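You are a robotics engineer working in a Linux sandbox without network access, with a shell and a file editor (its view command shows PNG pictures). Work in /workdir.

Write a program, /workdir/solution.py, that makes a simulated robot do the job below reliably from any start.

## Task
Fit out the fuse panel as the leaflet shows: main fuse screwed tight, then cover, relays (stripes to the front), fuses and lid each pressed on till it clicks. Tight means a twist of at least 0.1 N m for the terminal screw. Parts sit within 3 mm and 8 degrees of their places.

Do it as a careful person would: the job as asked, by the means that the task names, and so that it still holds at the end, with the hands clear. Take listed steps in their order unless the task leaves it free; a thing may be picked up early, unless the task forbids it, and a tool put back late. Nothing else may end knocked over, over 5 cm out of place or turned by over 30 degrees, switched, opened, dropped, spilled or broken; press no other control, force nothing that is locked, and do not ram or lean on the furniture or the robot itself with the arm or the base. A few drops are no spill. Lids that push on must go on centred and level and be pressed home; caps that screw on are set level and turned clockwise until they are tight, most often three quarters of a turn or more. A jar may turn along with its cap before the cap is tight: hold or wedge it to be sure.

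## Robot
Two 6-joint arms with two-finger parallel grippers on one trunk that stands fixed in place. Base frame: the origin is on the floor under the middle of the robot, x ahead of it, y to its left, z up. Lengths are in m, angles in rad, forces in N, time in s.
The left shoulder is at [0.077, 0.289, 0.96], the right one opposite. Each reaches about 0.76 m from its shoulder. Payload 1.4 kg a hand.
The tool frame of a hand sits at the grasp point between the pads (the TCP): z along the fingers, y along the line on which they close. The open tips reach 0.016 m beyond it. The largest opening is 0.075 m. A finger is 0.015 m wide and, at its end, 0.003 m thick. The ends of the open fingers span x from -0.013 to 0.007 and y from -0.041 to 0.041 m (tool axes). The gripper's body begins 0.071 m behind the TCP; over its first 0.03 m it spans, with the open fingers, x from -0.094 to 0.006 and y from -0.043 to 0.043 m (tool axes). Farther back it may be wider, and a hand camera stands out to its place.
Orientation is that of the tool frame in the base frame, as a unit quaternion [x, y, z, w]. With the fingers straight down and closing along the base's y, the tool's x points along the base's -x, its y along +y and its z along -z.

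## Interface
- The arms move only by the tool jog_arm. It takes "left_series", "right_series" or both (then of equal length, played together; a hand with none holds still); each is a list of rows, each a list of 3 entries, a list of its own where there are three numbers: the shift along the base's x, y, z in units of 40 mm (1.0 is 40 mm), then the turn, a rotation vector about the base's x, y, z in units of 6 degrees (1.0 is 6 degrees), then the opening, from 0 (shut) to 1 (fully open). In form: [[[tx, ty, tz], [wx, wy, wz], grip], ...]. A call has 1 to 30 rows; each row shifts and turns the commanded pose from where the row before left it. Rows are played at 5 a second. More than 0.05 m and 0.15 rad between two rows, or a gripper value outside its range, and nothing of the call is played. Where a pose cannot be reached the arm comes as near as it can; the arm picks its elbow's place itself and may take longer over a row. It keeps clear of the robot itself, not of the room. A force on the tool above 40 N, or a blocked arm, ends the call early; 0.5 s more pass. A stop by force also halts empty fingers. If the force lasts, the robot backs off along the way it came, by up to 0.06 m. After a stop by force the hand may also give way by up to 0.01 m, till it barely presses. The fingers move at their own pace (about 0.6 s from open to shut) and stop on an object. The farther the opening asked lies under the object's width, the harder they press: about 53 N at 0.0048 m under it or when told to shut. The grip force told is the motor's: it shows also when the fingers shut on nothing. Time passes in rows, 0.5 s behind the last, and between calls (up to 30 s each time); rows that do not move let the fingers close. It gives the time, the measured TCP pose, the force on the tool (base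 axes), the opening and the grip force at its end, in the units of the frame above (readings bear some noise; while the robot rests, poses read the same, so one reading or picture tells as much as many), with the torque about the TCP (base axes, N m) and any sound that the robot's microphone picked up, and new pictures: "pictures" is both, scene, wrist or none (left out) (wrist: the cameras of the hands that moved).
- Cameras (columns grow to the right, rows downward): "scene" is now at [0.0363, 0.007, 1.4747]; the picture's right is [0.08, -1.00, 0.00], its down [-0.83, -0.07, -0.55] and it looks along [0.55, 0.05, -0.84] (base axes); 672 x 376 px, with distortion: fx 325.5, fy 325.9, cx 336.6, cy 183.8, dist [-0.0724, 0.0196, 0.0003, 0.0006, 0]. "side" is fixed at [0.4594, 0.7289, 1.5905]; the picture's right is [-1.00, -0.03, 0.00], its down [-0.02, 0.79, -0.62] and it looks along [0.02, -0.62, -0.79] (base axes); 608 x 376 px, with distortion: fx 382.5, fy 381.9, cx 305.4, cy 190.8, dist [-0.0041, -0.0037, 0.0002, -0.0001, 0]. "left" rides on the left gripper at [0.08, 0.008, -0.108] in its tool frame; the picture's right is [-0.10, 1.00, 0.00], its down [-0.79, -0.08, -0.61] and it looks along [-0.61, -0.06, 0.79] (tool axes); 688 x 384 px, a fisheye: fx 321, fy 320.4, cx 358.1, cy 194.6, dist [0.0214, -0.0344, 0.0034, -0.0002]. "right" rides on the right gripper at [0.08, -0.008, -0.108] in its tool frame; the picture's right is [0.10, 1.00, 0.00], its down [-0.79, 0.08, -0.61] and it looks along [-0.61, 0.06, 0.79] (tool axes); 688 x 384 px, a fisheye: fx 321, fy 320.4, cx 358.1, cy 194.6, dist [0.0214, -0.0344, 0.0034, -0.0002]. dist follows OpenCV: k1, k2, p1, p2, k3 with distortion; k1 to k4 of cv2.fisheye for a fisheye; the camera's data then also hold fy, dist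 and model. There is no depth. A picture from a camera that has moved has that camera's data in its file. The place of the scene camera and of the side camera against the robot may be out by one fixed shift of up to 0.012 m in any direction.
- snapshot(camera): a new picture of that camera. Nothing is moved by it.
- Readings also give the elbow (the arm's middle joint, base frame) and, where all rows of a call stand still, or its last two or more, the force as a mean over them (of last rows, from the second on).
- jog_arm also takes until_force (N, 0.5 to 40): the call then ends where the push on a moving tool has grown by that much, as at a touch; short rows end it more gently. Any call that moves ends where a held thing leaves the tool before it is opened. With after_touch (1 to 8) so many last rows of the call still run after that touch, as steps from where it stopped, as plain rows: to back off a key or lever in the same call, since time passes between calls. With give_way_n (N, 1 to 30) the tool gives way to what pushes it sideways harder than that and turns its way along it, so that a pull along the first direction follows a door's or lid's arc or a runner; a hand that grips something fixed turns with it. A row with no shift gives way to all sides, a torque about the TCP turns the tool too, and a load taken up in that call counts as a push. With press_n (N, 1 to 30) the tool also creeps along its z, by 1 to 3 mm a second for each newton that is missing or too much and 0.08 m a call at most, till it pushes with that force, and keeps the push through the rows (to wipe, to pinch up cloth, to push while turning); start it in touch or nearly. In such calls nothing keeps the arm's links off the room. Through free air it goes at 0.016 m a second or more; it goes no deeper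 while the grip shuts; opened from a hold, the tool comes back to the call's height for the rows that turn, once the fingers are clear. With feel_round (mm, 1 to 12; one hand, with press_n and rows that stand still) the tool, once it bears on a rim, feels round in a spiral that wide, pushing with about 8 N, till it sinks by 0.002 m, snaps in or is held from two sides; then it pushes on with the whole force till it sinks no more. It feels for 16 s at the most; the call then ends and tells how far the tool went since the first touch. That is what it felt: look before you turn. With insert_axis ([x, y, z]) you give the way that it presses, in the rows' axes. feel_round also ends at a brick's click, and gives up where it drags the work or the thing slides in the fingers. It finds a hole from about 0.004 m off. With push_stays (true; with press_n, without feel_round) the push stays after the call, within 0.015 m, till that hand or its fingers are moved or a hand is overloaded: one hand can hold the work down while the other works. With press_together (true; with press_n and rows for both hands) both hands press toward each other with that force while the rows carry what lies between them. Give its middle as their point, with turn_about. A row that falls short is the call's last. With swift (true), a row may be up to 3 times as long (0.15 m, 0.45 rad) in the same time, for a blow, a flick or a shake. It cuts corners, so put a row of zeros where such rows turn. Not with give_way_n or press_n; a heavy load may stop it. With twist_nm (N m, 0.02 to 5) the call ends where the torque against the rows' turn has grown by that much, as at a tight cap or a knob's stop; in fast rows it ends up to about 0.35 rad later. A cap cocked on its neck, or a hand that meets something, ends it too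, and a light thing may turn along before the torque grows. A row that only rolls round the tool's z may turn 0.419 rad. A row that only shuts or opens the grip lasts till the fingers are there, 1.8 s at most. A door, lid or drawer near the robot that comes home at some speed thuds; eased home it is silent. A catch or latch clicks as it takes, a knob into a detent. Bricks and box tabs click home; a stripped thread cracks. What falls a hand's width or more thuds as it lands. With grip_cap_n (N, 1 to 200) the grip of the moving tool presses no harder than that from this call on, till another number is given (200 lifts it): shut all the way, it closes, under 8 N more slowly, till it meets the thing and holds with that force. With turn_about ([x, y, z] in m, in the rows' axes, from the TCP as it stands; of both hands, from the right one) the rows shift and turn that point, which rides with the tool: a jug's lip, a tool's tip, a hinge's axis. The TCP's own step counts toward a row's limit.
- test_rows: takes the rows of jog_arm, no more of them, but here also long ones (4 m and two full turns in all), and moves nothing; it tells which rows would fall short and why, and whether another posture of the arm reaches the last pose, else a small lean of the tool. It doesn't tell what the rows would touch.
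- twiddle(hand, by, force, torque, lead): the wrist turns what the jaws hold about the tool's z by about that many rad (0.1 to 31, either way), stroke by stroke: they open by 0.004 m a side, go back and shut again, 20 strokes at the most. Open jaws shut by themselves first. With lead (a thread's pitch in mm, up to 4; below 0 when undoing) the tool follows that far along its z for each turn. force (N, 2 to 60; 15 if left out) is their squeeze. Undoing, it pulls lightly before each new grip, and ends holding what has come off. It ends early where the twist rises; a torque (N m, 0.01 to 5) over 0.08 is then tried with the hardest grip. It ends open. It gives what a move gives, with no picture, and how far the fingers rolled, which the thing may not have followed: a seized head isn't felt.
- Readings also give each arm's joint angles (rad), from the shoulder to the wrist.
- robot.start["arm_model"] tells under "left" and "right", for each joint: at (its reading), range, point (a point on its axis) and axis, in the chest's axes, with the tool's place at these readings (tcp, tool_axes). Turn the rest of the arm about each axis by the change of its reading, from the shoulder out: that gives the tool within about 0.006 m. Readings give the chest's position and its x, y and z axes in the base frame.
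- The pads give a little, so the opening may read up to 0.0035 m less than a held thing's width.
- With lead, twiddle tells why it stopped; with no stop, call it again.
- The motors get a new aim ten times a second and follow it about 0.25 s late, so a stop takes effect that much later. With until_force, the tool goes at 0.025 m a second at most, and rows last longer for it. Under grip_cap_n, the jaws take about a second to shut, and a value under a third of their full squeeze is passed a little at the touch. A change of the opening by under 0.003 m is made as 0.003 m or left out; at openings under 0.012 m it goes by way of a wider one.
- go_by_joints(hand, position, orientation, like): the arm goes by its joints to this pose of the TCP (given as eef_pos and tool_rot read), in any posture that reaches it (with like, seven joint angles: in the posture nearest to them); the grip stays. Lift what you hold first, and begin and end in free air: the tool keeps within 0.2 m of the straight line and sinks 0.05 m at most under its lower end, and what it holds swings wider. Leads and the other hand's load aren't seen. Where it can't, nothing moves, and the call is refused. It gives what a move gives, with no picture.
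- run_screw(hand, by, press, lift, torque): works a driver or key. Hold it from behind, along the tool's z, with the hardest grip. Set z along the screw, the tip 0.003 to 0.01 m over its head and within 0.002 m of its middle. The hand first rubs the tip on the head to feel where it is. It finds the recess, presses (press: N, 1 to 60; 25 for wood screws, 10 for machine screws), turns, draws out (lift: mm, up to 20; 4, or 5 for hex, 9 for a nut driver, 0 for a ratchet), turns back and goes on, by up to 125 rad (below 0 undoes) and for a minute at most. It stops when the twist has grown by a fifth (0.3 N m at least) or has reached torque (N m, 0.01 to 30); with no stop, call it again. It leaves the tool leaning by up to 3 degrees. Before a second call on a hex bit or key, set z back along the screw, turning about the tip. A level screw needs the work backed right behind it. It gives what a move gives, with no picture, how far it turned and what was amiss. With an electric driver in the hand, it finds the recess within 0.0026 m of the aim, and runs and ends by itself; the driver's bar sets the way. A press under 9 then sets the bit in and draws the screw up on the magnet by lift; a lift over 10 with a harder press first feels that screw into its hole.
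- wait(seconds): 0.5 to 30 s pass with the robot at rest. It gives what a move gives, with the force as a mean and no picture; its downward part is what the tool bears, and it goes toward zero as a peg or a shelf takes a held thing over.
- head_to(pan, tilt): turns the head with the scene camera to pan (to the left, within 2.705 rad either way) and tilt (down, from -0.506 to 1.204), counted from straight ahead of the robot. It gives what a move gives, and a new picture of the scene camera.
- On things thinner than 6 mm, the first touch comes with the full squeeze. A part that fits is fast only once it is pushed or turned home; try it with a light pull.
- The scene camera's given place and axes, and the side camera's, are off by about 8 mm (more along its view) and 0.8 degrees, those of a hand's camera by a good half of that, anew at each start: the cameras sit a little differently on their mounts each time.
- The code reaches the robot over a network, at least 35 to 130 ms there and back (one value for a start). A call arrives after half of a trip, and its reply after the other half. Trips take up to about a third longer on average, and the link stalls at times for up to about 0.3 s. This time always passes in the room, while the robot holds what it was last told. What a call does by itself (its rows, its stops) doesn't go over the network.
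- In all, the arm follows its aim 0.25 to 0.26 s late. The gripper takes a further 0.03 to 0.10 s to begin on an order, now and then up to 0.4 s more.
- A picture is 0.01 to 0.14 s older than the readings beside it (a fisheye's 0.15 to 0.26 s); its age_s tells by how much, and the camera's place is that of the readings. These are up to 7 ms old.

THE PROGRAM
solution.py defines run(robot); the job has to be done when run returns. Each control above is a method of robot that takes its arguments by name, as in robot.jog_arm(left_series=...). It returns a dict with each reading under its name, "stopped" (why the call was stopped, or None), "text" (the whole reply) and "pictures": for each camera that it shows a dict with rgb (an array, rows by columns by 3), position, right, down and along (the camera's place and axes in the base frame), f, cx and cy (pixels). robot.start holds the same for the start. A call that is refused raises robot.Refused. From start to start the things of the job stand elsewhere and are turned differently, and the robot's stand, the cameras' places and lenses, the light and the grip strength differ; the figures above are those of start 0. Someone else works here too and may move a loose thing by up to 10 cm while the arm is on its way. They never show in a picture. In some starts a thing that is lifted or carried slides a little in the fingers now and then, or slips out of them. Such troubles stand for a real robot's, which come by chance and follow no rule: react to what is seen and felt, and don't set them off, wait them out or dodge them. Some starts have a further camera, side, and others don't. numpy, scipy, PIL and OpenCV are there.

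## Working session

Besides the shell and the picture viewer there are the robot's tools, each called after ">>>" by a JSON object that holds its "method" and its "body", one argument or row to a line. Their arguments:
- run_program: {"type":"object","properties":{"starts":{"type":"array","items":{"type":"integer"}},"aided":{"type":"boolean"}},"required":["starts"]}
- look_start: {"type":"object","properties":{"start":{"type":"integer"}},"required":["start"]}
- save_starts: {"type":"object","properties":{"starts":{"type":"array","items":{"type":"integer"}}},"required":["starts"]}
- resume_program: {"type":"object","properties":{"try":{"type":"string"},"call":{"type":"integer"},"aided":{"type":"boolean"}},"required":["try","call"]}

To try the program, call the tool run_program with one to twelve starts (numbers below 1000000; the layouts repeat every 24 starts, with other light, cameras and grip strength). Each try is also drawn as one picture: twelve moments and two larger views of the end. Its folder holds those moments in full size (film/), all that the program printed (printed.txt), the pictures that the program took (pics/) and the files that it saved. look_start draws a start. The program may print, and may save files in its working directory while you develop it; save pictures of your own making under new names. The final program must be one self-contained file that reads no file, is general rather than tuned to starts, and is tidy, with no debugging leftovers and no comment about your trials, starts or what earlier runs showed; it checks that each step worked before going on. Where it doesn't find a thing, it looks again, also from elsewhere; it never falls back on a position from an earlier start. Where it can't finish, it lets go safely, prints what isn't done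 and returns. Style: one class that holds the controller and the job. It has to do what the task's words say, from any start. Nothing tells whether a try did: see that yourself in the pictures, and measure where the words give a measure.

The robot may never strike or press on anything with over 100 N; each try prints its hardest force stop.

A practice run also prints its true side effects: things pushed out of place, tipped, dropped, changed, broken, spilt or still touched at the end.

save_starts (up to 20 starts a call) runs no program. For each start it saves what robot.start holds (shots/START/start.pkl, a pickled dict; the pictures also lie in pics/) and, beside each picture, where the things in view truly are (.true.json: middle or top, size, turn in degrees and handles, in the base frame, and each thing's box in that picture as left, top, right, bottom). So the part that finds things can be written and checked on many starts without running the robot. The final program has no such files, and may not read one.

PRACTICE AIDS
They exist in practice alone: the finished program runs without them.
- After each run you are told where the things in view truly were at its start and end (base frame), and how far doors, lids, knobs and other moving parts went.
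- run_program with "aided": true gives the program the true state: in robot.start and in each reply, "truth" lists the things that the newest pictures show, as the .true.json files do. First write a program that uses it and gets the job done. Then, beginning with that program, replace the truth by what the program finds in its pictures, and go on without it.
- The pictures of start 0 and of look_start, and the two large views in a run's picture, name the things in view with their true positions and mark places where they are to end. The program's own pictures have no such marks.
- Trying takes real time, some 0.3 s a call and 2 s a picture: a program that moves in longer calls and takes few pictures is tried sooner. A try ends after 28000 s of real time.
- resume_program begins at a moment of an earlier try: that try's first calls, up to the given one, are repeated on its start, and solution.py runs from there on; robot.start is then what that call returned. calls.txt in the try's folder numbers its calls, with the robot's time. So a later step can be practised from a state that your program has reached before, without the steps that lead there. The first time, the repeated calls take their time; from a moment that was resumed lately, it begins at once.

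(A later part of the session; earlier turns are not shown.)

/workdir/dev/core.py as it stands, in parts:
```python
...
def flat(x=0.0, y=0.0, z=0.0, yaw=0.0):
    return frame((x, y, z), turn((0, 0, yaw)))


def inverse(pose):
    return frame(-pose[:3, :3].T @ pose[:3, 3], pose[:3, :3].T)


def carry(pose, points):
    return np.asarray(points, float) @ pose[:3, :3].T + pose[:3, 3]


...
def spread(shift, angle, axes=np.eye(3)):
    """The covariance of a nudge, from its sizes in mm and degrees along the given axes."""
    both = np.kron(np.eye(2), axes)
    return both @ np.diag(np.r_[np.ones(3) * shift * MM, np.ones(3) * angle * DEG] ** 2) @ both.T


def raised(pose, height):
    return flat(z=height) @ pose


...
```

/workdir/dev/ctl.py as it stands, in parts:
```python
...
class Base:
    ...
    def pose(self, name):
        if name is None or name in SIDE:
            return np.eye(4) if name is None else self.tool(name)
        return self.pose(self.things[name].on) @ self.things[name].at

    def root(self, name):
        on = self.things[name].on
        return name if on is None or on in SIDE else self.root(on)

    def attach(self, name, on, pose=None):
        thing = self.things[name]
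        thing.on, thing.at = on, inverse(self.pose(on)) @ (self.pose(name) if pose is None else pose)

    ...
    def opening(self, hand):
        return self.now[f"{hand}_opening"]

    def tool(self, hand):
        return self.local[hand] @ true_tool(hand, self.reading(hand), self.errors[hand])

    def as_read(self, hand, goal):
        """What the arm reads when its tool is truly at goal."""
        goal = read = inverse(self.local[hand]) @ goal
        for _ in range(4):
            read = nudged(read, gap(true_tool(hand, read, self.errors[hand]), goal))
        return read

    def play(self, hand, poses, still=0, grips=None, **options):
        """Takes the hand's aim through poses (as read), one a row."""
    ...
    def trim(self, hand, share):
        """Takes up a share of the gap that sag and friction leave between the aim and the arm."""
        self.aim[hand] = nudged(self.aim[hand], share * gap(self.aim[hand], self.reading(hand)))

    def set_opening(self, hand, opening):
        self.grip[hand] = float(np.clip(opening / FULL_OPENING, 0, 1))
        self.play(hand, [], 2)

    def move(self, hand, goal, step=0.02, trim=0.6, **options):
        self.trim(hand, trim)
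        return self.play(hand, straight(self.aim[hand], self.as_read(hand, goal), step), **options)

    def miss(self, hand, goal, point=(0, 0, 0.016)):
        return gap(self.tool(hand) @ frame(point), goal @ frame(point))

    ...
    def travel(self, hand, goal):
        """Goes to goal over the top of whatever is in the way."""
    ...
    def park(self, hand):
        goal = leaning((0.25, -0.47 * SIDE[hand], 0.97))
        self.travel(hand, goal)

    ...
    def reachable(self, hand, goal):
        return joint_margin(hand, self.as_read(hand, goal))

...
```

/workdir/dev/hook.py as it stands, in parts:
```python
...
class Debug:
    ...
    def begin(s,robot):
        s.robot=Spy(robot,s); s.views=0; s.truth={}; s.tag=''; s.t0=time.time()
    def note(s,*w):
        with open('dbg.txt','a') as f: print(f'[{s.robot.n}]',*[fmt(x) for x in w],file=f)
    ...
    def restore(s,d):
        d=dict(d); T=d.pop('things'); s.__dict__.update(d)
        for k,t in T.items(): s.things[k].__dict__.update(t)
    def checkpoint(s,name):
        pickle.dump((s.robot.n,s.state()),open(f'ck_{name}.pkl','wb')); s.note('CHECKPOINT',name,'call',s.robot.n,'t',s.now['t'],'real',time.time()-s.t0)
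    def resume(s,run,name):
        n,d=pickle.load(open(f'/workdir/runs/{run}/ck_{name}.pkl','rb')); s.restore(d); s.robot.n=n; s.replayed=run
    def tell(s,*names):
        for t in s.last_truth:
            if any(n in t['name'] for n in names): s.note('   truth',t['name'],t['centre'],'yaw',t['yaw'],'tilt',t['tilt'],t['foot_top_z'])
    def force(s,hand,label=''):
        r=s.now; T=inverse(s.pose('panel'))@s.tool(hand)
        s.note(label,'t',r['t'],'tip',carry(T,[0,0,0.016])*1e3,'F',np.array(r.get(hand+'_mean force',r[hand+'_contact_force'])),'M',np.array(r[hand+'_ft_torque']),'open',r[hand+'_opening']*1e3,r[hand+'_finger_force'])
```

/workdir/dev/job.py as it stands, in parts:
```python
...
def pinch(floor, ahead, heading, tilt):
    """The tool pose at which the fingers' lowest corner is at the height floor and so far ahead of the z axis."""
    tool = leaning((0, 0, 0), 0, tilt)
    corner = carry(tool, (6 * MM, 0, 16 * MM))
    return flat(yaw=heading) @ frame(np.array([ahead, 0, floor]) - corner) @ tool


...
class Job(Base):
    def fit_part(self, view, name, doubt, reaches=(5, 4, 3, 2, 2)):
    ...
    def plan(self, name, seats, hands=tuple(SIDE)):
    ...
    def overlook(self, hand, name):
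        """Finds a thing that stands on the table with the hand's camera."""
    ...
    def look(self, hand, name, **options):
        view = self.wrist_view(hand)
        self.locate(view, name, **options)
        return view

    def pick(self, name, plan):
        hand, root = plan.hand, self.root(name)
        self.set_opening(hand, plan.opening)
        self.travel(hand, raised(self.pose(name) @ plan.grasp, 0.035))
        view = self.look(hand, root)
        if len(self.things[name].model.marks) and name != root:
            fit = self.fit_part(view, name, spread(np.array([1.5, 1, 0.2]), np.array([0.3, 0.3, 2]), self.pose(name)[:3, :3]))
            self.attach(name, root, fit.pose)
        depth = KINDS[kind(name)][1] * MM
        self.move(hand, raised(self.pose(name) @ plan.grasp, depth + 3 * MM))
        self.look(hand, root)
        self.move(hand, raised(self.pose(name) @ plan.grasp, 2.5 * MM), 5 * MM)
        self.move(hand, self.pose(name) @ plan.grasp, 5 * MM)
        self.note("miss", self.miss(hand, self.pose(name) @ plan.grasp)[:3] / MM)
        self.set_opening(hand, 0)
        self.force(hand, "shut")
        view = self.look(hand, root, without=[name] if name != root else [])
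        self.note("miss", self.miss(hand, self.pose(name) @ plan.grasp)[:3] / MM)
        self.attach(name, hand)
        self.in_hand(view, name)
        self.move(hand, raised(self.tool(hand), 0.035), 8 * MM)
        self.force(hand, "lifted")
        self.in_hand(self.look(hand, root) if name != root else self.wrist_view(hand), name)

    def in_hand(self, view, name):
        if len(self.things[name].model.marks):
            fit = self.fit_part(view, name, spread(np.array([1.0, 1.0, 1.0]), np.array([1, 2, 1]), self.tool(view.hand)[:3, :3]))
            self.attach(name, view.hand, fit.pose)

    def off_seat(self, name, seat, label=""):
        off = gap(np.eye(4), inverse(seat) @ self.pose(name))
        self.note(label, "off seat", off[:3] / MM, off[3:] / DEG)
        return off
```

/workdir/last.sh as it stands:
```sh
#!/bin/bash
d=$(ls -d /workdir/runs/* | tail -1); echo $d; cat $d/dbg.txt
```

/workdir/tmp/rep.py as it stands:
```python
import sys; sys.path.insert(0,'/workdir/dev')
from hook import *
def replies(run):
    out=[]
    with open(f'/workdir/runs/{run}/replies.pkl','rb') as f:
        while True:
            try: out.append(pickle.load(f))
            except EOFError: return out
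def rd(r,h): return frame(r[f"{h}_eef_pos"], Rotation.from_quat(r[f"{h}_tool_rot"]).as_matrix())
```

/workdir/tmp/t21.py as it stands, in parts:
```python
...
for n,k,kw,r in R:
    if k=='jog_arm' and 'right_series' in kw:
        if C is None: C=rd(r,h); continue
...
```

View /workdir/tmp/a.png

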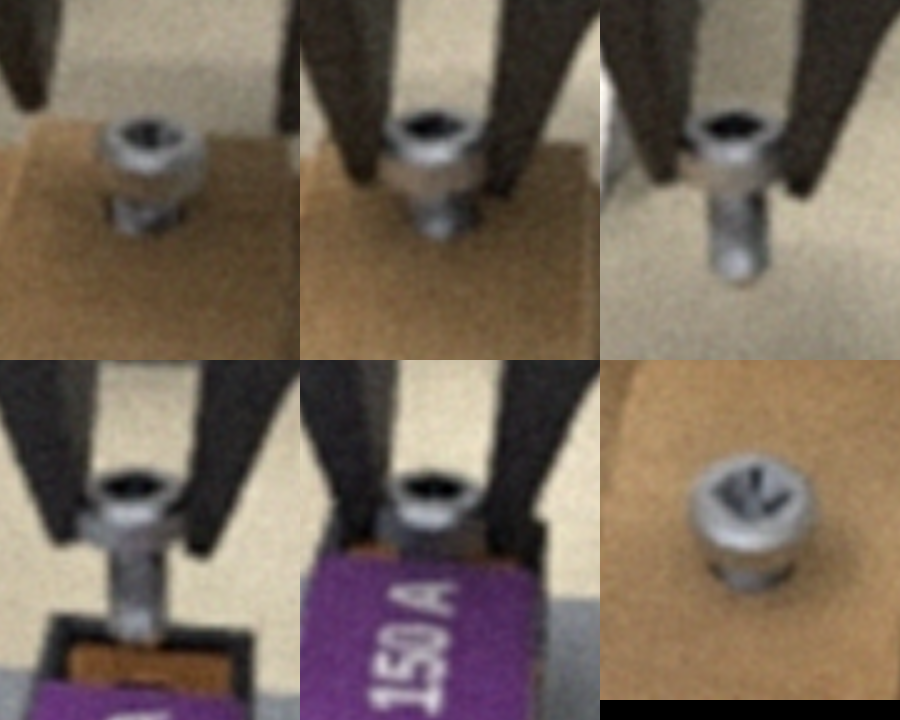

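```bash
cd /workdir; cat >> dev/job.py <<'E'

    def arc(self, hand, axis, floor, tilt, first, last):
        count = int(abs(last - first) / 0.12) + 1
        return [self.as_read(hand, axis @ pinch(floor, -2 * MM, heading, tilt)) for heading in np.linspace(first, last, count + 1)[1:]]

    def twist(self, hand, axis):
        """The torque with which the work resists a clockwise turn about the upright axis."""
        force = np.array(self.now.get(f"{hand}_mean force", self.now[f"{hand}_contact_force"]))
        return self.now[f"{hand}_ft_torque"][2] + np.cross(self.tool(hand)[:3, 3] - axis[:3, 3], force)[2]
E
cat > solution.py <<'E'
import sys; sys.path.insert(0,'/workdir/dev')
from job import *
from hook import *
class X(Debug,Job): pass
def run(robot):
    s=X(robot); s.begin(robot); s.resume('014_start16','screw_down')
    try:
        h='right'; P=s.pose('panel'); name='screw 0'; p=s.plan_
        axis=P@flat(0.0254,-0.113,0.0153); tilt=p.tilt
        s.note([ (a,round(s.reachable(h,axis@pinch(0.003,-0.002,a*DEG,tilt)),2)) for a in range(-60,100,20)])
        lo,hi=-30*DEG,70*DEG
        z=5*MM
        s.play(h,s.arc(h,axis,z-3*MM,tilt,0,lo),2); s.force(h,'first'); s.look(h,'panel'); s.tell('screw')
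        s.attach(name,'panel',raised(axis,z))
        for k in range(24):
            s.set_opening(h,0.016)
            floor=max(z+0.5*MM,2.2*MM)
            s.play(h,s.arc(h,axis,floor+1.5*MM,tilt,lo,hi)); s.move(h,axis@pinch(floor,-2*MM,hi,tilt))
            m=s.miss(h,axis@pinch(floor,-2*MM,hi,tilt))[:3]/MM
            s.set_opening(h,0); t0=s.twist(h,axis); o=s.opening(h)
            s.play(h,s.arc(h,axis,floor,tilt,hi,lo),2,**({'pictures':'wrist'} if k%2==0 or k>12 else {}))
            s.note(k,'miss',m,'open',o*1e3,s.opening(h)*1e3,'twist',t0,s.twist(h,axis),'F',np.array(s.now[h+'_contact_force']),'z',carry(inverse(axis)@s.tool(h),(6*MM,0,16*MM))/MM,[(t['centre'],t['yaw']) for t in s.now.get('truth') or [] if 'screw' in t['name'] and t['centre'][0]<.55])
            z=max(z-(hi-lo)/2/np.pi*MM,0)
            if s.twist(h,axis)>0.25 and k>3: break
        s.set_opening(h,0.016); s.move(h,raised(s.tool(h),0.02)); s.look(h,'panel'); s.tell('screw')
        s.checkpoint('screw0_done')
    except Exception: s.note(traceback.format_exc()); raise
E
```

```text
(no output)
```

>>> {"method": "resume_program", "body": {
  "try": "014_start16",
  "call": 87,
  "aided": true
}}

```text
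start 16: the program ran to its end; ended at 392 s after 125 calls; force stops 0; side effects: none; picture: runs/015_start16/film.png
truly, at the start (base frame, m): main fuse middle [0.581, -0.187, 0.763], turned -81.0 degrees; green fuse middle [0.44, 0.332, 0.771], turned -91.0 degrees; yellow fuse middle [0.393, 0.369, 0.771], turned -91.0 degrees; red fuse middle [0.391, 0.261, 0.771], turned -91.0 degrees; orange fuse middle [0.439, 0.296, 0.771], turned -91.0 degrees; blue fuse middle [0.392, 0.333, 0.771], turned -91.0 degrees; orange fuse middle [0.441, 0.368, 0.771], turned -91.0 degrees; yellow fuse middle [0.439, 0.26, 0.771], turned -91.0 degrees; green fuse middle [0.391, 0.297, 0.771], turned -91.0 degrees; blue relay middle [0.372, -0.259, 0.773], turned -172.0 degrees; white relay middle [0.312, -0.206, 0.773], turned -82.0 degrees; white relay middle [0.363, -0.199, 0.773], turned -82.0 degrees; brown relay middle [0.32, -0.266, 0.773], turned 8.0 degrees; terminal screw middle [0.611, -0.241, 0.76], turned -81.0 degrees; terminal cover middle [0.571, -0.374, 0.755], turned 52.0 degrees; fuse panel lid middle [0.555, 0.327, 0.772], turned -95.0 degrees
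truly, at the end (base frame, m): main fuse middle [0.465, -0.103, 0.787], turned -90.0 degrees; green fuse middle [0.44, 0.332, 0.771], turned -91.0 degrees; yellow fuse middle [0.393, 0.369, 0.771], turned -91.0 degrees; red fuse middle [0.391, 0.261, 0.771], turned -91.0 degrees; orange fuse middle [0.439, 0.296, 0.771], turned -91.0 degrees; blue fuse middle [0.392, 0.333, 0.771], turned -91.0 degrees; orange fuse middle [0.441, 0.368, 0.771], turned -91.0 degrees; yellow fuse middle [0.439, 0.26, 0.771], turned -91.0 degrees; green fuse middle [0.391, 0.297, 0.771], turned -91.0 degrees; blue relay middle [0.372, -0.259, 0.773], turned -172.0 degrees; white relay middle [0.312, -0.206, 0.773], turned -82.0 degrees; white relay middle [0.363, -0.199, 0.773], turned -82.0 degrees; brown relay middle [0.32, -0.266, 0.773], turned 8.0 degrees; terminal screw middle [0.568, -0.248, 0.76], turned -81.0 degrees; terminal screw middle [0.49, -0.103, 0.782], turned -66.0 degrees; terminal cover middle [0.571, -0.374, 0.755], turned 52.0 degrees
```

```bash
cd /workdir; ./last.sh
```

```text
/workdir/runs/015_start16
[87] [(-60, np.float64(0.3)), (-40, np.float64(0.62)), (-20, np.float64(0.88)), (0, np.float64(1.05)), (20, np.float64(1.12)), (40, np.float64(1.09)), (60, np.float64(0.96)), (80, np.float64(0.73))]
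[88] first t 127.20 tip [  29.83 -115.15   23.11] F [-2.75 -1.78  3.55] M [ 0.09 -0.02  0.02] open 9.50 52.80
[89] locate panel 0.69 211 [0.10 0.78 0.74] [0.00 0.05 0.09]
[89]    truth terminal screw [0.568, -0.248, 0.76] yaw -81.00 tilt 0 [0.752, 0.768]
[89]    truth terminal screw [0.491, -0.103, 0.787] yaw -113.00 tilt 0 [0.779, 0.795]
[94] 0 miss [-0.83  0.12 -0.51] open 9.50 9.50 twist -0.0311 0.0025 F [-1.70 -1.00 -0.20] z [-2.02  1.32  5.60] [([0.491, -0.103, 0.787], 146.0)]
[99] 1 miss [ 0.01  0.07 -0.29] open 9.50 9.50 twist -0.0078 0.0588 F [-0.90 -1.10  0.00] z [-2.46  0.72  5.06] [([0.491, -0.103, 0.787], 44.0)]
[104] 2 miss [-0.78 -0.20  0.12] open 9.50 9.50 twist -0.0068 0.0515 F [-2.00 -0.60 -0.90] z [-1.68  1.15  4.47] [([0.491, -0.103, 0.787], -53.0)]
[109] 3 miss [-0.53  0.41 -1.07] open 9.50 9.50 twist -0.0010 0.0228 F [-2.70 -2.30  0.50] z [-2.14  0.96  5.19] [([0.49, -0.103, 0.786], -150.0)]
[114] 4 miss [-0.83  0.68 -0.71] open 9.50 9.50 twist -0.0018 0.0092 F [-0.70 -0.90 -0.30] z [-2.17  1.06  4.70] [([0.491, -0.103, 0.786], 110.0)]
[119] 5 miss [-0.47  0.50 -0.28] open 9.50 9.50 twist 0.0010 -0.0031 F [-0.50 -0.90  1.30] z [-2.62  1.08  4.02] [([0.49, -0.103, 0.786], 13.0)]
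[124] 6 miss [-0.49 -0.45 -0.71] open 9.50 9.50 twist -0.0272 0.0283 F [-0.50 -2.30  0.20] z [-1.86  1.12  4.13] [([0.491, -0.103, 0.786], -87.0)]
[129] 7 miss [-0.24  0.28 -0.83] open 9.10 9.10 twist -0.0254 -0.0017 F [-1.50 -0.60  2.10] z [-2.35  0.58  4.09] [([0.491, -0.103, 0.785], 173.0)]
[134] 8 miss [-0.61  0.46 -1.39] open 9.50 9.50 twist -0.0501 -0.0214 F [-0.80 -1.20  1.60] z [-1.85  0.43  4.02] [([0.491, -0.103, 0.785], 76.0)]
[139] 9 miss [-0.76 -1.34 -0.94] open 9.50 9.50 twist -0.0265 0.0145 F [-0.10  0.20  3.50] z [-1.38 -0.04  3.72] [([0.49, -0.103, 0.785], -15.0)]
[144] 10 miss [-1.31  0.09 -1.26] open 9.10 9.50 twist 0.0157 -0.0341 F [-1.00  0.20  4.60] z [-1.61 -0.19  3.29] [([0.491, -0.103, 0.784], -107.0)]
[149] 11 miss [-0.92 -0.56 -1.55] open 9.10 9.50 twist -0.0336 0.0099 F [-1.20  0.00  1.20] z [-1.78  0.68  3.34] [([0.49, -0.103, 0.784], 161.0)]
[154] 12 miss [-0.16 -0.41 -1.46] open 9.10 9.10 twist 0.0367 0.0257 F [-1.00 -1.60  3.60] z [-1.94 -0.03  3.11] [([0.491, -0.103, 0.784], 86.0)]
[159] 13 miss [-0.16 -0.41 -1.16] open 9.10 9.10 twist -0.0466 0.0049 F [-0.60 -0.90  3.80] z [-1.84 -0.22  3.13] [([0.491, -0.103, 0.784], -11.0)]
[164] 14 miss [-0.65 -0.55 -1.62] open 9.10 9.50 twist -0.0486 0.0207 F [1.80 0.60 3.60] z [-1.41  0.38  3.26] [([0.491, -0.103, 0.783], -103.0)]
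[169] 15 miss [-0.44  0.12 -1.18] open 9.10 9.10 twist -0.0294 0.0135 F [-0.50 -1.20  2.10] z [-2.21  0.67  3.40] [([0.491, -0.103, 0.783], 164.0)]
[174] 16 miss [-0.38 -0.78 -1.65] open 9.10 9.10 twist 0.0129 0.0441 F [-0.20 -1.10  3.50] z [-1.44  0.16  3.45] [([0.491, -0.103, 0.783], 72.0)]
[179] 17 miss [-0.45 -0.53 -1.37] open 9.10 9.10 twist -0.0101 0.0404 F [0.50 0.10 3.10] z [-1.47  0.18  3.16] [([0.491, -0.103, 0.783], -26.0)]
[184] 18 miss [-0.07 -0.10 -1.26] open 9.10 9.10 twist -0.0153 0.0177 F [-1.90 -1.20  3.60] z [-2.82  0.52  2.79] [([0.491, -0.103, 0.783], -94.0)]
[189] 19 miss [-0.22 -0.24 -1.33] open 9.10 9.10 twist -0.0040 0.0132 F [-0.50  0.30  3.80] z [-2.65  1.01  2.89] [([0.491, -0.103, 0.782], 176.0)]
[194] 20 miss [-0.29 -0.19 -1.29] open 9.10 9.10 twist 0.0209 0.0274 F [-2.20 -1.10  3.50] z [-2.58  0.83  2.85] [([0.491, -0.103, 0.782], 86.0)]
[199] 21 miss [-0.51  0.14 -1.65] open 9.10 9.10 twist 0.0164 -0.0027 F [-0.70 -0.80  3.20] z [-2.64  0.51  2.75] [([0.49, -0.103, 0.782], -3.0)]
[204] 22 miss [-0.20 -0.25 -1.21] open 0.00 0.00 twist -0.0035 -0.0069 F [-2.40 -1.40  7.40] z [-7.06 -1.18  3.75] [([0.491, -0.103, 0.782], -52.0)]
[209] 23 miss [-0.22  0.68 -0.90] open 0.00 0.00 twist -0.0643 0.0022 F [ 0.60 -1.50  3.00] z [-3.17 -5.78  2.68] [([0.491, -0.103, 0.782], -66.0)]
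[212] locate panel 0.78 246 [ 0.38 -0.06  1.23] [ 0.07 -0.00 -0.02]
[212]    truth terminal screw [0.568, -0.248, 0.76] yaw -81.00 tilt 0 [0.752, 0.768]
[212]    truth terminal screw [0.49, -0.103, 0.782] yaw -66.00 tilt 0 [0.774, 0.79]
[212] CHECKPOINT screw0_done call 212 t 392.10 real 834.74
```

```bash
cd /workdir; python - <<'E'
s=open('dev/job.py').read()
s=s.replace('''    def arc(self, hand, axis, floor, tilt, first, last):
        count = int(abs(last - first) / 0.12) + 1''','''    def arc(self, hand, axis, floor, tilt, first, last, step=0.12):
        count = int(abs(last - first) / step) + 1''')
open('dev/job.py','w').write(s)
s=open('dev/hook.py').read()
s=s.replace("s.restore(d); s.robot.n=n; s.replayed=run","d.pop('truth',None); s.restore(d); s.robot.n=n")
open('dev/hook.py','w').write(s)
E
cat > solution.py <<'E'
import sys; sys.path.insert(0,'/workdir/dev')
from job import *
from hook import *
class X(Debug,Job): pass
def run(robot):
    s=X(robot); s.begin(robot); s.resume('014_start16','screw_down')
    try:
        h='right'; P=s.pose('panel'); name='screw 0'; p=s.plan_
        axis=P@flat(0.0254,-0.113,0.0153); tilt=p.tilt
        lo,hi=-50*DEG,90*DEG
        z=6*MM
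        def tr(): return [(t['centre'][2],t['yaw']) for t in s.now.get('truth') or [] if 'screw' in t['name'] and t['centre'][0]<.55]
        def log(*l): s.note(*l,'t',s.now['t'],'real',round(time.time()-s.t0),'open',s.opening(h)*1e3,'twist',s.twist(h,axis),'F',np.array(s.now[h+'_contact_force']),'c',carry(inverse(axis)@s.tool(h),(6*MM,0,16*MM))/MM,tr())
        s.play(h,s.arc(h,axis,z-2*MM,tilt,0,lo,0.3),swift=True); log('first')
        s.attach(name,'panel',raised(axis,z)); turned=-lo
        wide=0.018/FULL_OPENING
        for k in range(22):
            z=max(6*MM-turned/2/np.pi*MM,0)
            floor=max(z+0.5*MM,2.2*MM)
            back=s.arc(h,axis,floor+3*MM,tilt,lo,hi,0.42); down=s.as_read(h,axis@pinch(floor,-2*MM,hi,tilt))
            rows=[s.aim[h]]+back+[back[-1],down,down]
            s.play(h,rows,grips=[wide]*(len(rows)-1)+[0],swift=True)
            if k%4==0: log(k,'shut')
            if turned<5.2*2*np.pi:
                s.play(h,s.arc(h,axis,floor,tilt,hi,lo,0.36),swift=True,**({'pictures':'wrist'} if k%2==0 else {})); log(k); turned+=hi-lo
            else:
                for a in np.arange(hi,lo+1e-3,-10*DEG):
                    s.play(h,s.arc(h,axis,floor,tilt,a,a-10*DEG),**({'pictures':'wrist'} if s.twist(h,axis)>0.08 else {})); log(k,round(a/DEG-10))
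                    if s.opening(h)<0.005: break
                    s.hits=getattr(s,'hits',0)+(s.twist(h,axis)>0.12)
                    if s.hits>5: break
                if s.opening(h)<0.005 or s.hits>5: break
        s.set_opening(h,0.018); s.move(h,raised(s.tool(h),0.02)); s.look(h,'panel'); s.tell('screw')
        s.checkpoint('screw0_done')
    except Exception: s.note(traceback.format_exc()); raise
E
```

```text
(no output)
```

>>> {"method": "resume_program", "body": {
  "try": "014_start16",
  "call": 87,
  "aided": true
}}

```text
start 16: the program ran to its end; ended at 249 s after 37 calls; force stops 0; side effects: none; picture: runs/016_start16/film.png
truly, at the start (base frame, m): main fuse middle [0.581, -0.187, 0.763], turned -81.0 degrees; green fuse middle [0.44, 0.332, 0.771], turned -91.0 degrees; yellow fuse middle [0.393, 0.369, 0.771], turned -91.0 degrees; red fuse middle [0.391, 0.261, 0.771], turned -91.0 degrees; orange fuse middle [0.439, 0.296, 0.771], turned -91.0 degrees; blue fuse middle [0.392, 0.333, 0.771], turned -91.0 degrees; orange fuse middle [0.441, 0.368, 0.771], turned -91.0 degrees; yellow fuse middle [0.439, 0.26, 0.771], turned -91.0 degrees; green fuse middle [0.391, 0.297, 0.771], turned -91.0 degrees; blue relay middle [0.372, -0.259, 0.773], turned -172.0 degrees; white relay middle [0.312, -0.206, 0.773], turned -82.0 degrees; white relay middle [0.363, -0.199, 0.773], turned -82.0 degrees; brown relay middle [0.32, -0.266, 0.773], turned 8.0 degrees; terminal screw middle [0.611, -0.241, 0.76], turned -81.0 degrees; terminal cover middle [0.571, -0.374, 0.755], turned 52.0 degrees; fuse panel lid middle [0.555, 0.327, 0.772], turned -95.0 degrees
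truly, at the end (base frame, m): main fuse middle [0.465, -0.103, 0.787], turned -90.0 degrees; green fuse middle [0.44, 0.332, 0.771], turned -91.0 degrees; yellow fuse middle [0.393, 0.369, 0.771], turned -91.0 degrees; red fuse middle [0.391, 0.261, 0.771], turned -91.0 degrees; orange fuse middle [0.439, 0.296, 0.771], turned -91.0 degrees; blue fuse middle [0.392, 0.333, 0.771], turned -91.0 degrees; orange fuse middle [0.441, 0.368, 0.771], turned -91.0 degrees; yellow fuse middle [0.439, 0.26, 0.771], turned -91.0 degrees; green fuse middle [0.391, 0.297, 0.771], turned -91.0 degrees; blue relay middle [0.372, -0.259, 0.773], turned -172.0 degrees; white relay middle [0.312, -0.206, 0.773], turned -82.0 degrees; white relay middle [0.363, -0.199, 0.773], turned -82.0 degrees; brown relay middle [0.32, -0.266, 0.773], turned 8.0 degrees; terminal screw middle [0.568, -0.248, 0.76], turned -81.0 degrees; terminal screw middle [0.49, -0.103, 0.782], turned -83.0 degrees; terminal cover middle [0.571, -0.374, 0.755], turned 52.0 degrees
```

```bash
cd /workdir; ./last.sh
```

```text
/workdir/runs/016_start16
[88] first t 126.50 real 4 open 9.50 twist 0.0397 F [-2.40 -2.50  1.10] c [0.71 0.61 5.80] [(0.787, -133.0)]
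[89] 0 shut t 129.40 real 10 open 9.50 twist -0.0235 F [-1.00 -0.20  2.10] c [-0.22 -0.69  8.02] [(0.787, -133.0)]
[90] 0 t 131.40 real 18 open 9.50 twist 0.0285 F [-2.00 -2.80  3.70] c [-1.46  2.57  7.49] [(0.787, 88.0)]
[92] 1 t 136.20 real 33 open 9.10 twist 0.0555 F [-2.80 -2.10  2.10] c [-1.04  1.28  7.95] [(0.787, -51.0)]
[94] 2 t 141.20 real 49 open 9.50 twist 0.0170 F [-2.80 -1.60  2.60] c [-1.40  2.09  6.36] [(0.786, 170.0)]
[96] 3 t 146.20 real 64 open 9.50 twist 0.0158 F [-4.00 -1.90  2.70] c [-1.59  2.71  5.76] [(0.786, 30.0)]
[97] 4 shut t 149.00 real 71 open 9.10 twist 0.0071 F [-2.50 -1.10  3.50] c [-0.07 -2.30  5.62] [(0.786, 30.0)]
[98] 4 t 151.10 real 82 open 9.10 twist 0.0561 F [-3.50 -3.00  1.50] c [-1.46  2.63  5.52] [(0.785, -110.0)]
[100] 5 t 156.30 real 99 open 9.10 twist 0.0200 F [0.00 0.00 5.20] c [-1.20  2.23  5.97] [(0.785, 107.0)]
[102] 6 t 161.20 real 116 open 9.10 twist 0.0596 F [-3.30 -2.20  1.40] c [-1.07  1.93  5.32] [(0.785, -20.0)]
[104] 7 t 166.60 real 132 open 9.10 twist 0.0147 F [-2.80 -1.10  4.60] c [-1.29  1.82  5.01] [(0.784, -161.0)]
[105] 8 shut t 169.60 real 141 open 9.10 twist 0.0424 F [-1.70 -1.20  3.80] c [ 0.16 -1.49  5.56] [(0.784, -153.0)]
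[106] 8 t 171.60 real 149 open 9.10 twist 0.0299 F [ 0.30 -0.40  1.40] c [-0.96  2.09  5.32] [(0.784, 68.0)]
[108] 9 t 181.30 real 174 open 9.10 twist 0.0587 F [-2.70 -2.30  3.70] c [0.94 0.08 5.06] [(0.783, -116.0)]
[110] 10 t 190.80 real 216 open 0.00 twist 0.0659 F [-1.40 -2.40  3.30] c [7.07 3.14 4.62] [(0.783, -9.0)]
[112] 11 t 205.00 real 265 open 0.00 twist 0.0245 F [2.20 1.30 4.10] c [7.32 3.33 4.48] [(0.782, 159.0)]
[113] 12 shut t 217.20 real 308 open 16.00 twist 0.24 F [-0.40 -1.20  6.30] c [ 2.91 -1.39  3.09] [(0.782, 155.0)]
[114] 12 t 219.20 real 320 open 0.00 twist 0.0501 F [-2.60 -2.30  3.30] c [6.85 2.00 4.08] [(0.782, -76.0)]
[116] 13 t 232.80 real 376 open 0.00 twist -0.0018 F [ 1.70 -1.00  2.90] c [7.28 1.85 4.50] [(0.782, -82.0)]
[118] 14 80 t 243.50 real 420 open 16.30 twist 0.45 F [ 0.20 -1.60  5.70] c [2.32 0.24 3.35] [(0.782, -82.0)]
[119] 14 70 t 244.50 real 427 open 16.70 twist 0.34 F [ 0.70 -2.10  4.90] c [2.18 1.20 2.64] [(0.782, -82.0)]
[120] 14 60 t 245.50 real 434 open 17.10 twist 0.18 F [ 2.40 -0.60  1.30] c [3.40 1.56 3.20] [(0.782, -82.0)]
[121] 14 50 t 246.50 real 439 open 0.00 twist 0.0628 F [1.00 0.80 0.90] c [8.78 4.91 5.06] [(0.782, -83.0)]
[124] locate panel 0.64 380 [-0.61  1.05  1.27] [0.15 0.17 0.06]
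[124]    truth terminal screw [0.568, -0.248, 0.76] yaw -81.00 tilt 0 [0.752, 0.768]
[124]    truth terminal screw [0.49, -0.103, 0.782] yaw -83.00 tilt 0 [0.774, 0.79]
[124] CHECKPOINT screw0_done call 124 t 249.40 real 447.72
```

```bash
cd /workdir; cat > tmp/t23.py <<'E'
from rep import *
R=replies('016_start16'); h='right'
for n,k,kw,r in R:
    if 104<=n<=114: print(n,len(kw['right_series']),r['t'],r[h+'_opening'],r[h+'_finger_force'],r['stopped'])
print([r for n,k,kw,r in R if n==109][0]['text'][:1500])
E
cd tmp; python t23.py
```

```text
104 7 166.6 0.0091 53.0 None
105 10 169.6 0.0091 52.6 None
106 7 171.6 0.0091 53.5 None
107 10 179.2 0.0156 53.5 None
108 7 181.3 0.0091 53.2 None
109 10 188.8 0.016 52.8 None
110 7 190.8 0.0 40.9 None
111 10 203.0 0.016 52.7 None
112 7 205.0 0.0 40.7 None
113 10 217.2 0.016 52.7 None
114 7 219.2 0.0 40.6 None
t: 188.8
left_eef_pos: [0.2706, 0.4631, 0.9737]
left_tool_rot: [-0.01, 1.0, -0.005, 0.026]
left_contact_force: [0.7, -0.2, 0.0]
left_ft_torque: [-0.01, 0.0, -0.02]
left_opening: 0.03
left_finger_force: 0.0
left_joint angles: [-0.593, 0.082, 0.0, 1.756, 1.265, 1.534, -0.572]
left_elbow: [0.0949, 0.3231, 1.2231]
right_eef_pos: [0.4947, -0.1105, 0.799]
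right_tool_rot: [-0.685, 0.686, 0.193, 0.152]
right_contact_force: [1.0, -1.4, 5.4]
right_ft_torque: [0.01, 0.05, 0.16]
right_opening: 0.016
right_finger_force: 52.8
right_joint angles: [0.325, 0.887, 0.0, 1.279, 0.867, 1.086, -1.218]
right_elbow: [0.273, -0.228, 1.1269]
right joints allow a turn about the tool's z of: [3.316, -0.698]
chest position: [-0.0, 0.0001, 0.9602]
chest axes: [[1.0, 0.0, 0.0001], [0.0, 1.0, 0.0], [-0.0001, 0.0, 1.0]]
head pan, tilt: [-0.002, 0.949]
```

View /workdir/start0/pics/000_side.png

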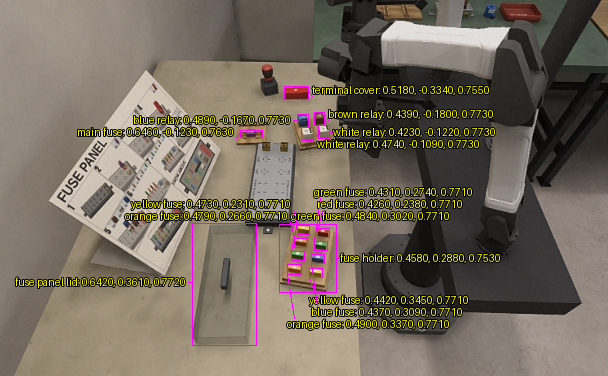

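```bash
cd /workdir; cat > solution.py <<'E'
import sys; sys.path.insert(0,'/workdir/dev')
from job import *
from hook import *
class X(Debug,Job):
    def fit_in(s,name,seats,h,entry,key):
        s.overlook(h,s.root(name))
        p=s.plan(name,seats,[h]); s.pick(name,p)
        goal=lambda z: raised(p.seat,z)@inverse(s.things[name].at)
        def tr():
            T=[t for t in s.last_truth if key in t['name']]
            if not T: return
            t=min(T,key=lambda t:np.linalg.norm(np.array(t['centre'][:2])-p.seat[:2,3]-(.019,-.01))); return t['centre'],t['yaw'],t['tilt']
        s.travel(h,goal(entry+0.02))
        s.in_hand(s.look(h,'panel'),name); s.move(h,goal(entry+0.003),0.005)
        s.in_hand(s.look(h,'panel'),name); s.off_seat(name,p.seat); s.note(tr())
        s.plan_=p; s.checkpoint(name.split()[0]+'_over')
        z=entry
        for k in range(16):
            s.move(h,goal(z),0.005,trim=0.5 if k==0 else 0); z-=0.003
            F=np.array(s.now[h+'_contact_force']); click='click' in s.now['text']
            if k%3==1 or click: s.look(h,'panel')
            off=gap(np.eye(4),inverse(p.seat)@s.pose(name))
            s.note('z',z*1e3+3,'F',F,'off',off[:3]*1e3,off[3:]/DEG,tr() if k%3==1 or click else '')
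            if click or F[2]>32 or s.now['stopped']: break
        s.trim(h,1); s.move(h,s.tool(h)) if 0 else None
        s.attach(name,'panel',p.seat); s.set_opening(h,p.opening); s.move(h,raised(s.tool(h),0.05))
        v=s.look(h,'panel',without=[name]); s.fit_part(v,name,spread(2,2)); s.note(tr())
        s.checkpoint(name.split()[0]+'_done')
def run(robot):
    s=X(robot); s.begin(robot); s.resume('012_start16','main_placed')
    try:
        P=s.pose('panel'); s.attach('main fuse','panel',P@flat(0,-0.113,0.0143))
        s.fit_in('cover',[P@flat(0,-0.113,0,a) for a in (0,np.pi)],'right',0.025,'cover')
        s.fit_in('relay 10',[P@flat(0.024,-0.07,0)],'right',0.011,'white')
        s.park('right')
        s.fit_in('fuse 01',[P@flat(0.024,0.112,0,a) for a in (0,np.pi)],'left',0.0125,'green')
        s.fit_in('lid',[P@flat(0,0,-0.0084,a) for a in (0,np.pi)],'left',0.04,'lid')
    except Exception: s.note(traceback.format_exc()); raise
E
sed -i 's/if len(self.things\[name\].model.marks) and name != root:/if len(self.things[name].model.marks) and name != root:/' dev/job.py
```

```text
(no output)
```

>>> {"method": "resume_program", "body": {
  "try": "012_start16",
  "call": 58,
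  "aided": true
}}

```text
start 16: the program crashed; ended at 231 s after 128 calls; force stops 0; side effects: fuse lid is still touched; picture: runs/017_start16/film.png
truly, at the start (base frame, m): main fuse middle [0.581, -0.187, 0.763], turned -81.0 degrees; green fuse middle [0.44, 0.332, 0.771], turned -91.0 degrees; yellow fuse middle [0.393, 0.369, 0.771], turned -91.0 degrees; red fuse middle [0.391, 0.261, 0.771], turned -91.0 degrees; orange fuse middle [0.439, 0.296, 0.771], turned -91.0 degrees; blue fuse middle [0.392, 0.333, 0.771], turned -91.0 degrees; orange fuse middle [0.441, 0.368, 0.771], turned -91.0 degrees; yellow fuse middle [0.439, 0.26, 0.771], turned -91.0 degrees; green fuse middle [0.391, 0.297, 0.771], turned -91.0 degrees; blue relay middle [0.372, -0.259, 0.773], turned -172.0 degrees; white relay middle [0.312, -0.206, 0.773], turned -82.0 degrees; white relay middle [0.363, -0.199, 0.773], turned -82.0 degrees; brown relay middle [0.32, -0.266, 0.773], turned 8.0 degrees; terminal screw middle [0.611, -0.241, 0.76], turned -81.0 degrees; terminal cover middle [0.571, -0.374, 0.755], turned 52.0 degrees; fuse panel lid middle [0.555, 0.327, 0.772], turned -95.0 degrees
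truly, at the end (base frame, m): main fuse middle [0.465, -0.103, 0.787], turned -90.0 degrees; green fuse middle [0.489, 0.122, 0.775], turned -90.0 degrees; yellow fuse middle [0.393, 0.369, 0.771], turned -91.0 degrees; red fuse middle [0.391, 0.261, 0.771], turned -91.0 degrees; orange fuse middle [0.439, 0.296, 0.771], turned -91.0 degrees; blue fuse middle [0.392, 0.333, 0.771], turned -91.0 degrees; orange fuse middle [0.441, 0.368, 0.771], turned -91.0 degrees; yellow fuse middle [0.439, 0.26, 0.771], turned -91.0 degrees; green fuse middle [0.391, 0.297, 0.771], turned -91.0 degrees; blue relay middle [0.372, -0.259, 0.773], turned -172.0 degrees; white relay middle [0.489, -0.06, 0.778], turned -90.0 degrees; white relay middle [0.363, -0.199, 0.773], turned -82.0 degrees; brown relay middle [0.32, -0.266, 0.773], turned 8.0 degrees; terminal screw middle [0.611, -0.241, 0.76], turned -81.0 degrees; terminal cover middle [0.462, -0.103, 0.793], turned 90.0 degrees; fuse panel lid middle [0.539, 0.233, 0.88], turned -92.0 degrees
Traceback (most recent call last):
  File "solution.py", line 37, in run
    s.fit_in('lid',[P@flat(0,0,-0.0084,a) for a in (0,np.pi)],'left',0.04,'lid')
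    ~~~~~~~~^^^^^^^^^^^^^^^^^^^^^^^^^^^^^^^^^^^^^^^^^^^^^^^^^^^^^^^^^^^^^^^^^^^^
  File "solution.py", line 13, in fit_in
    s.travel(h,goal(entry+0.02))
    ~~~~~~~~^^^^^^^^^^^^^^^^^^^^
  File "/workdir/dev/ctl.py", line 150, in travel
    raise Trouble(f"the {hand} arm was stopped on its way: {self.now['stopped']}")
ctl.Trouble: the left arm was stopped on its way: stopped in row 9 (left hand): the arm was blocked; the commanded pose is now the measured one
```

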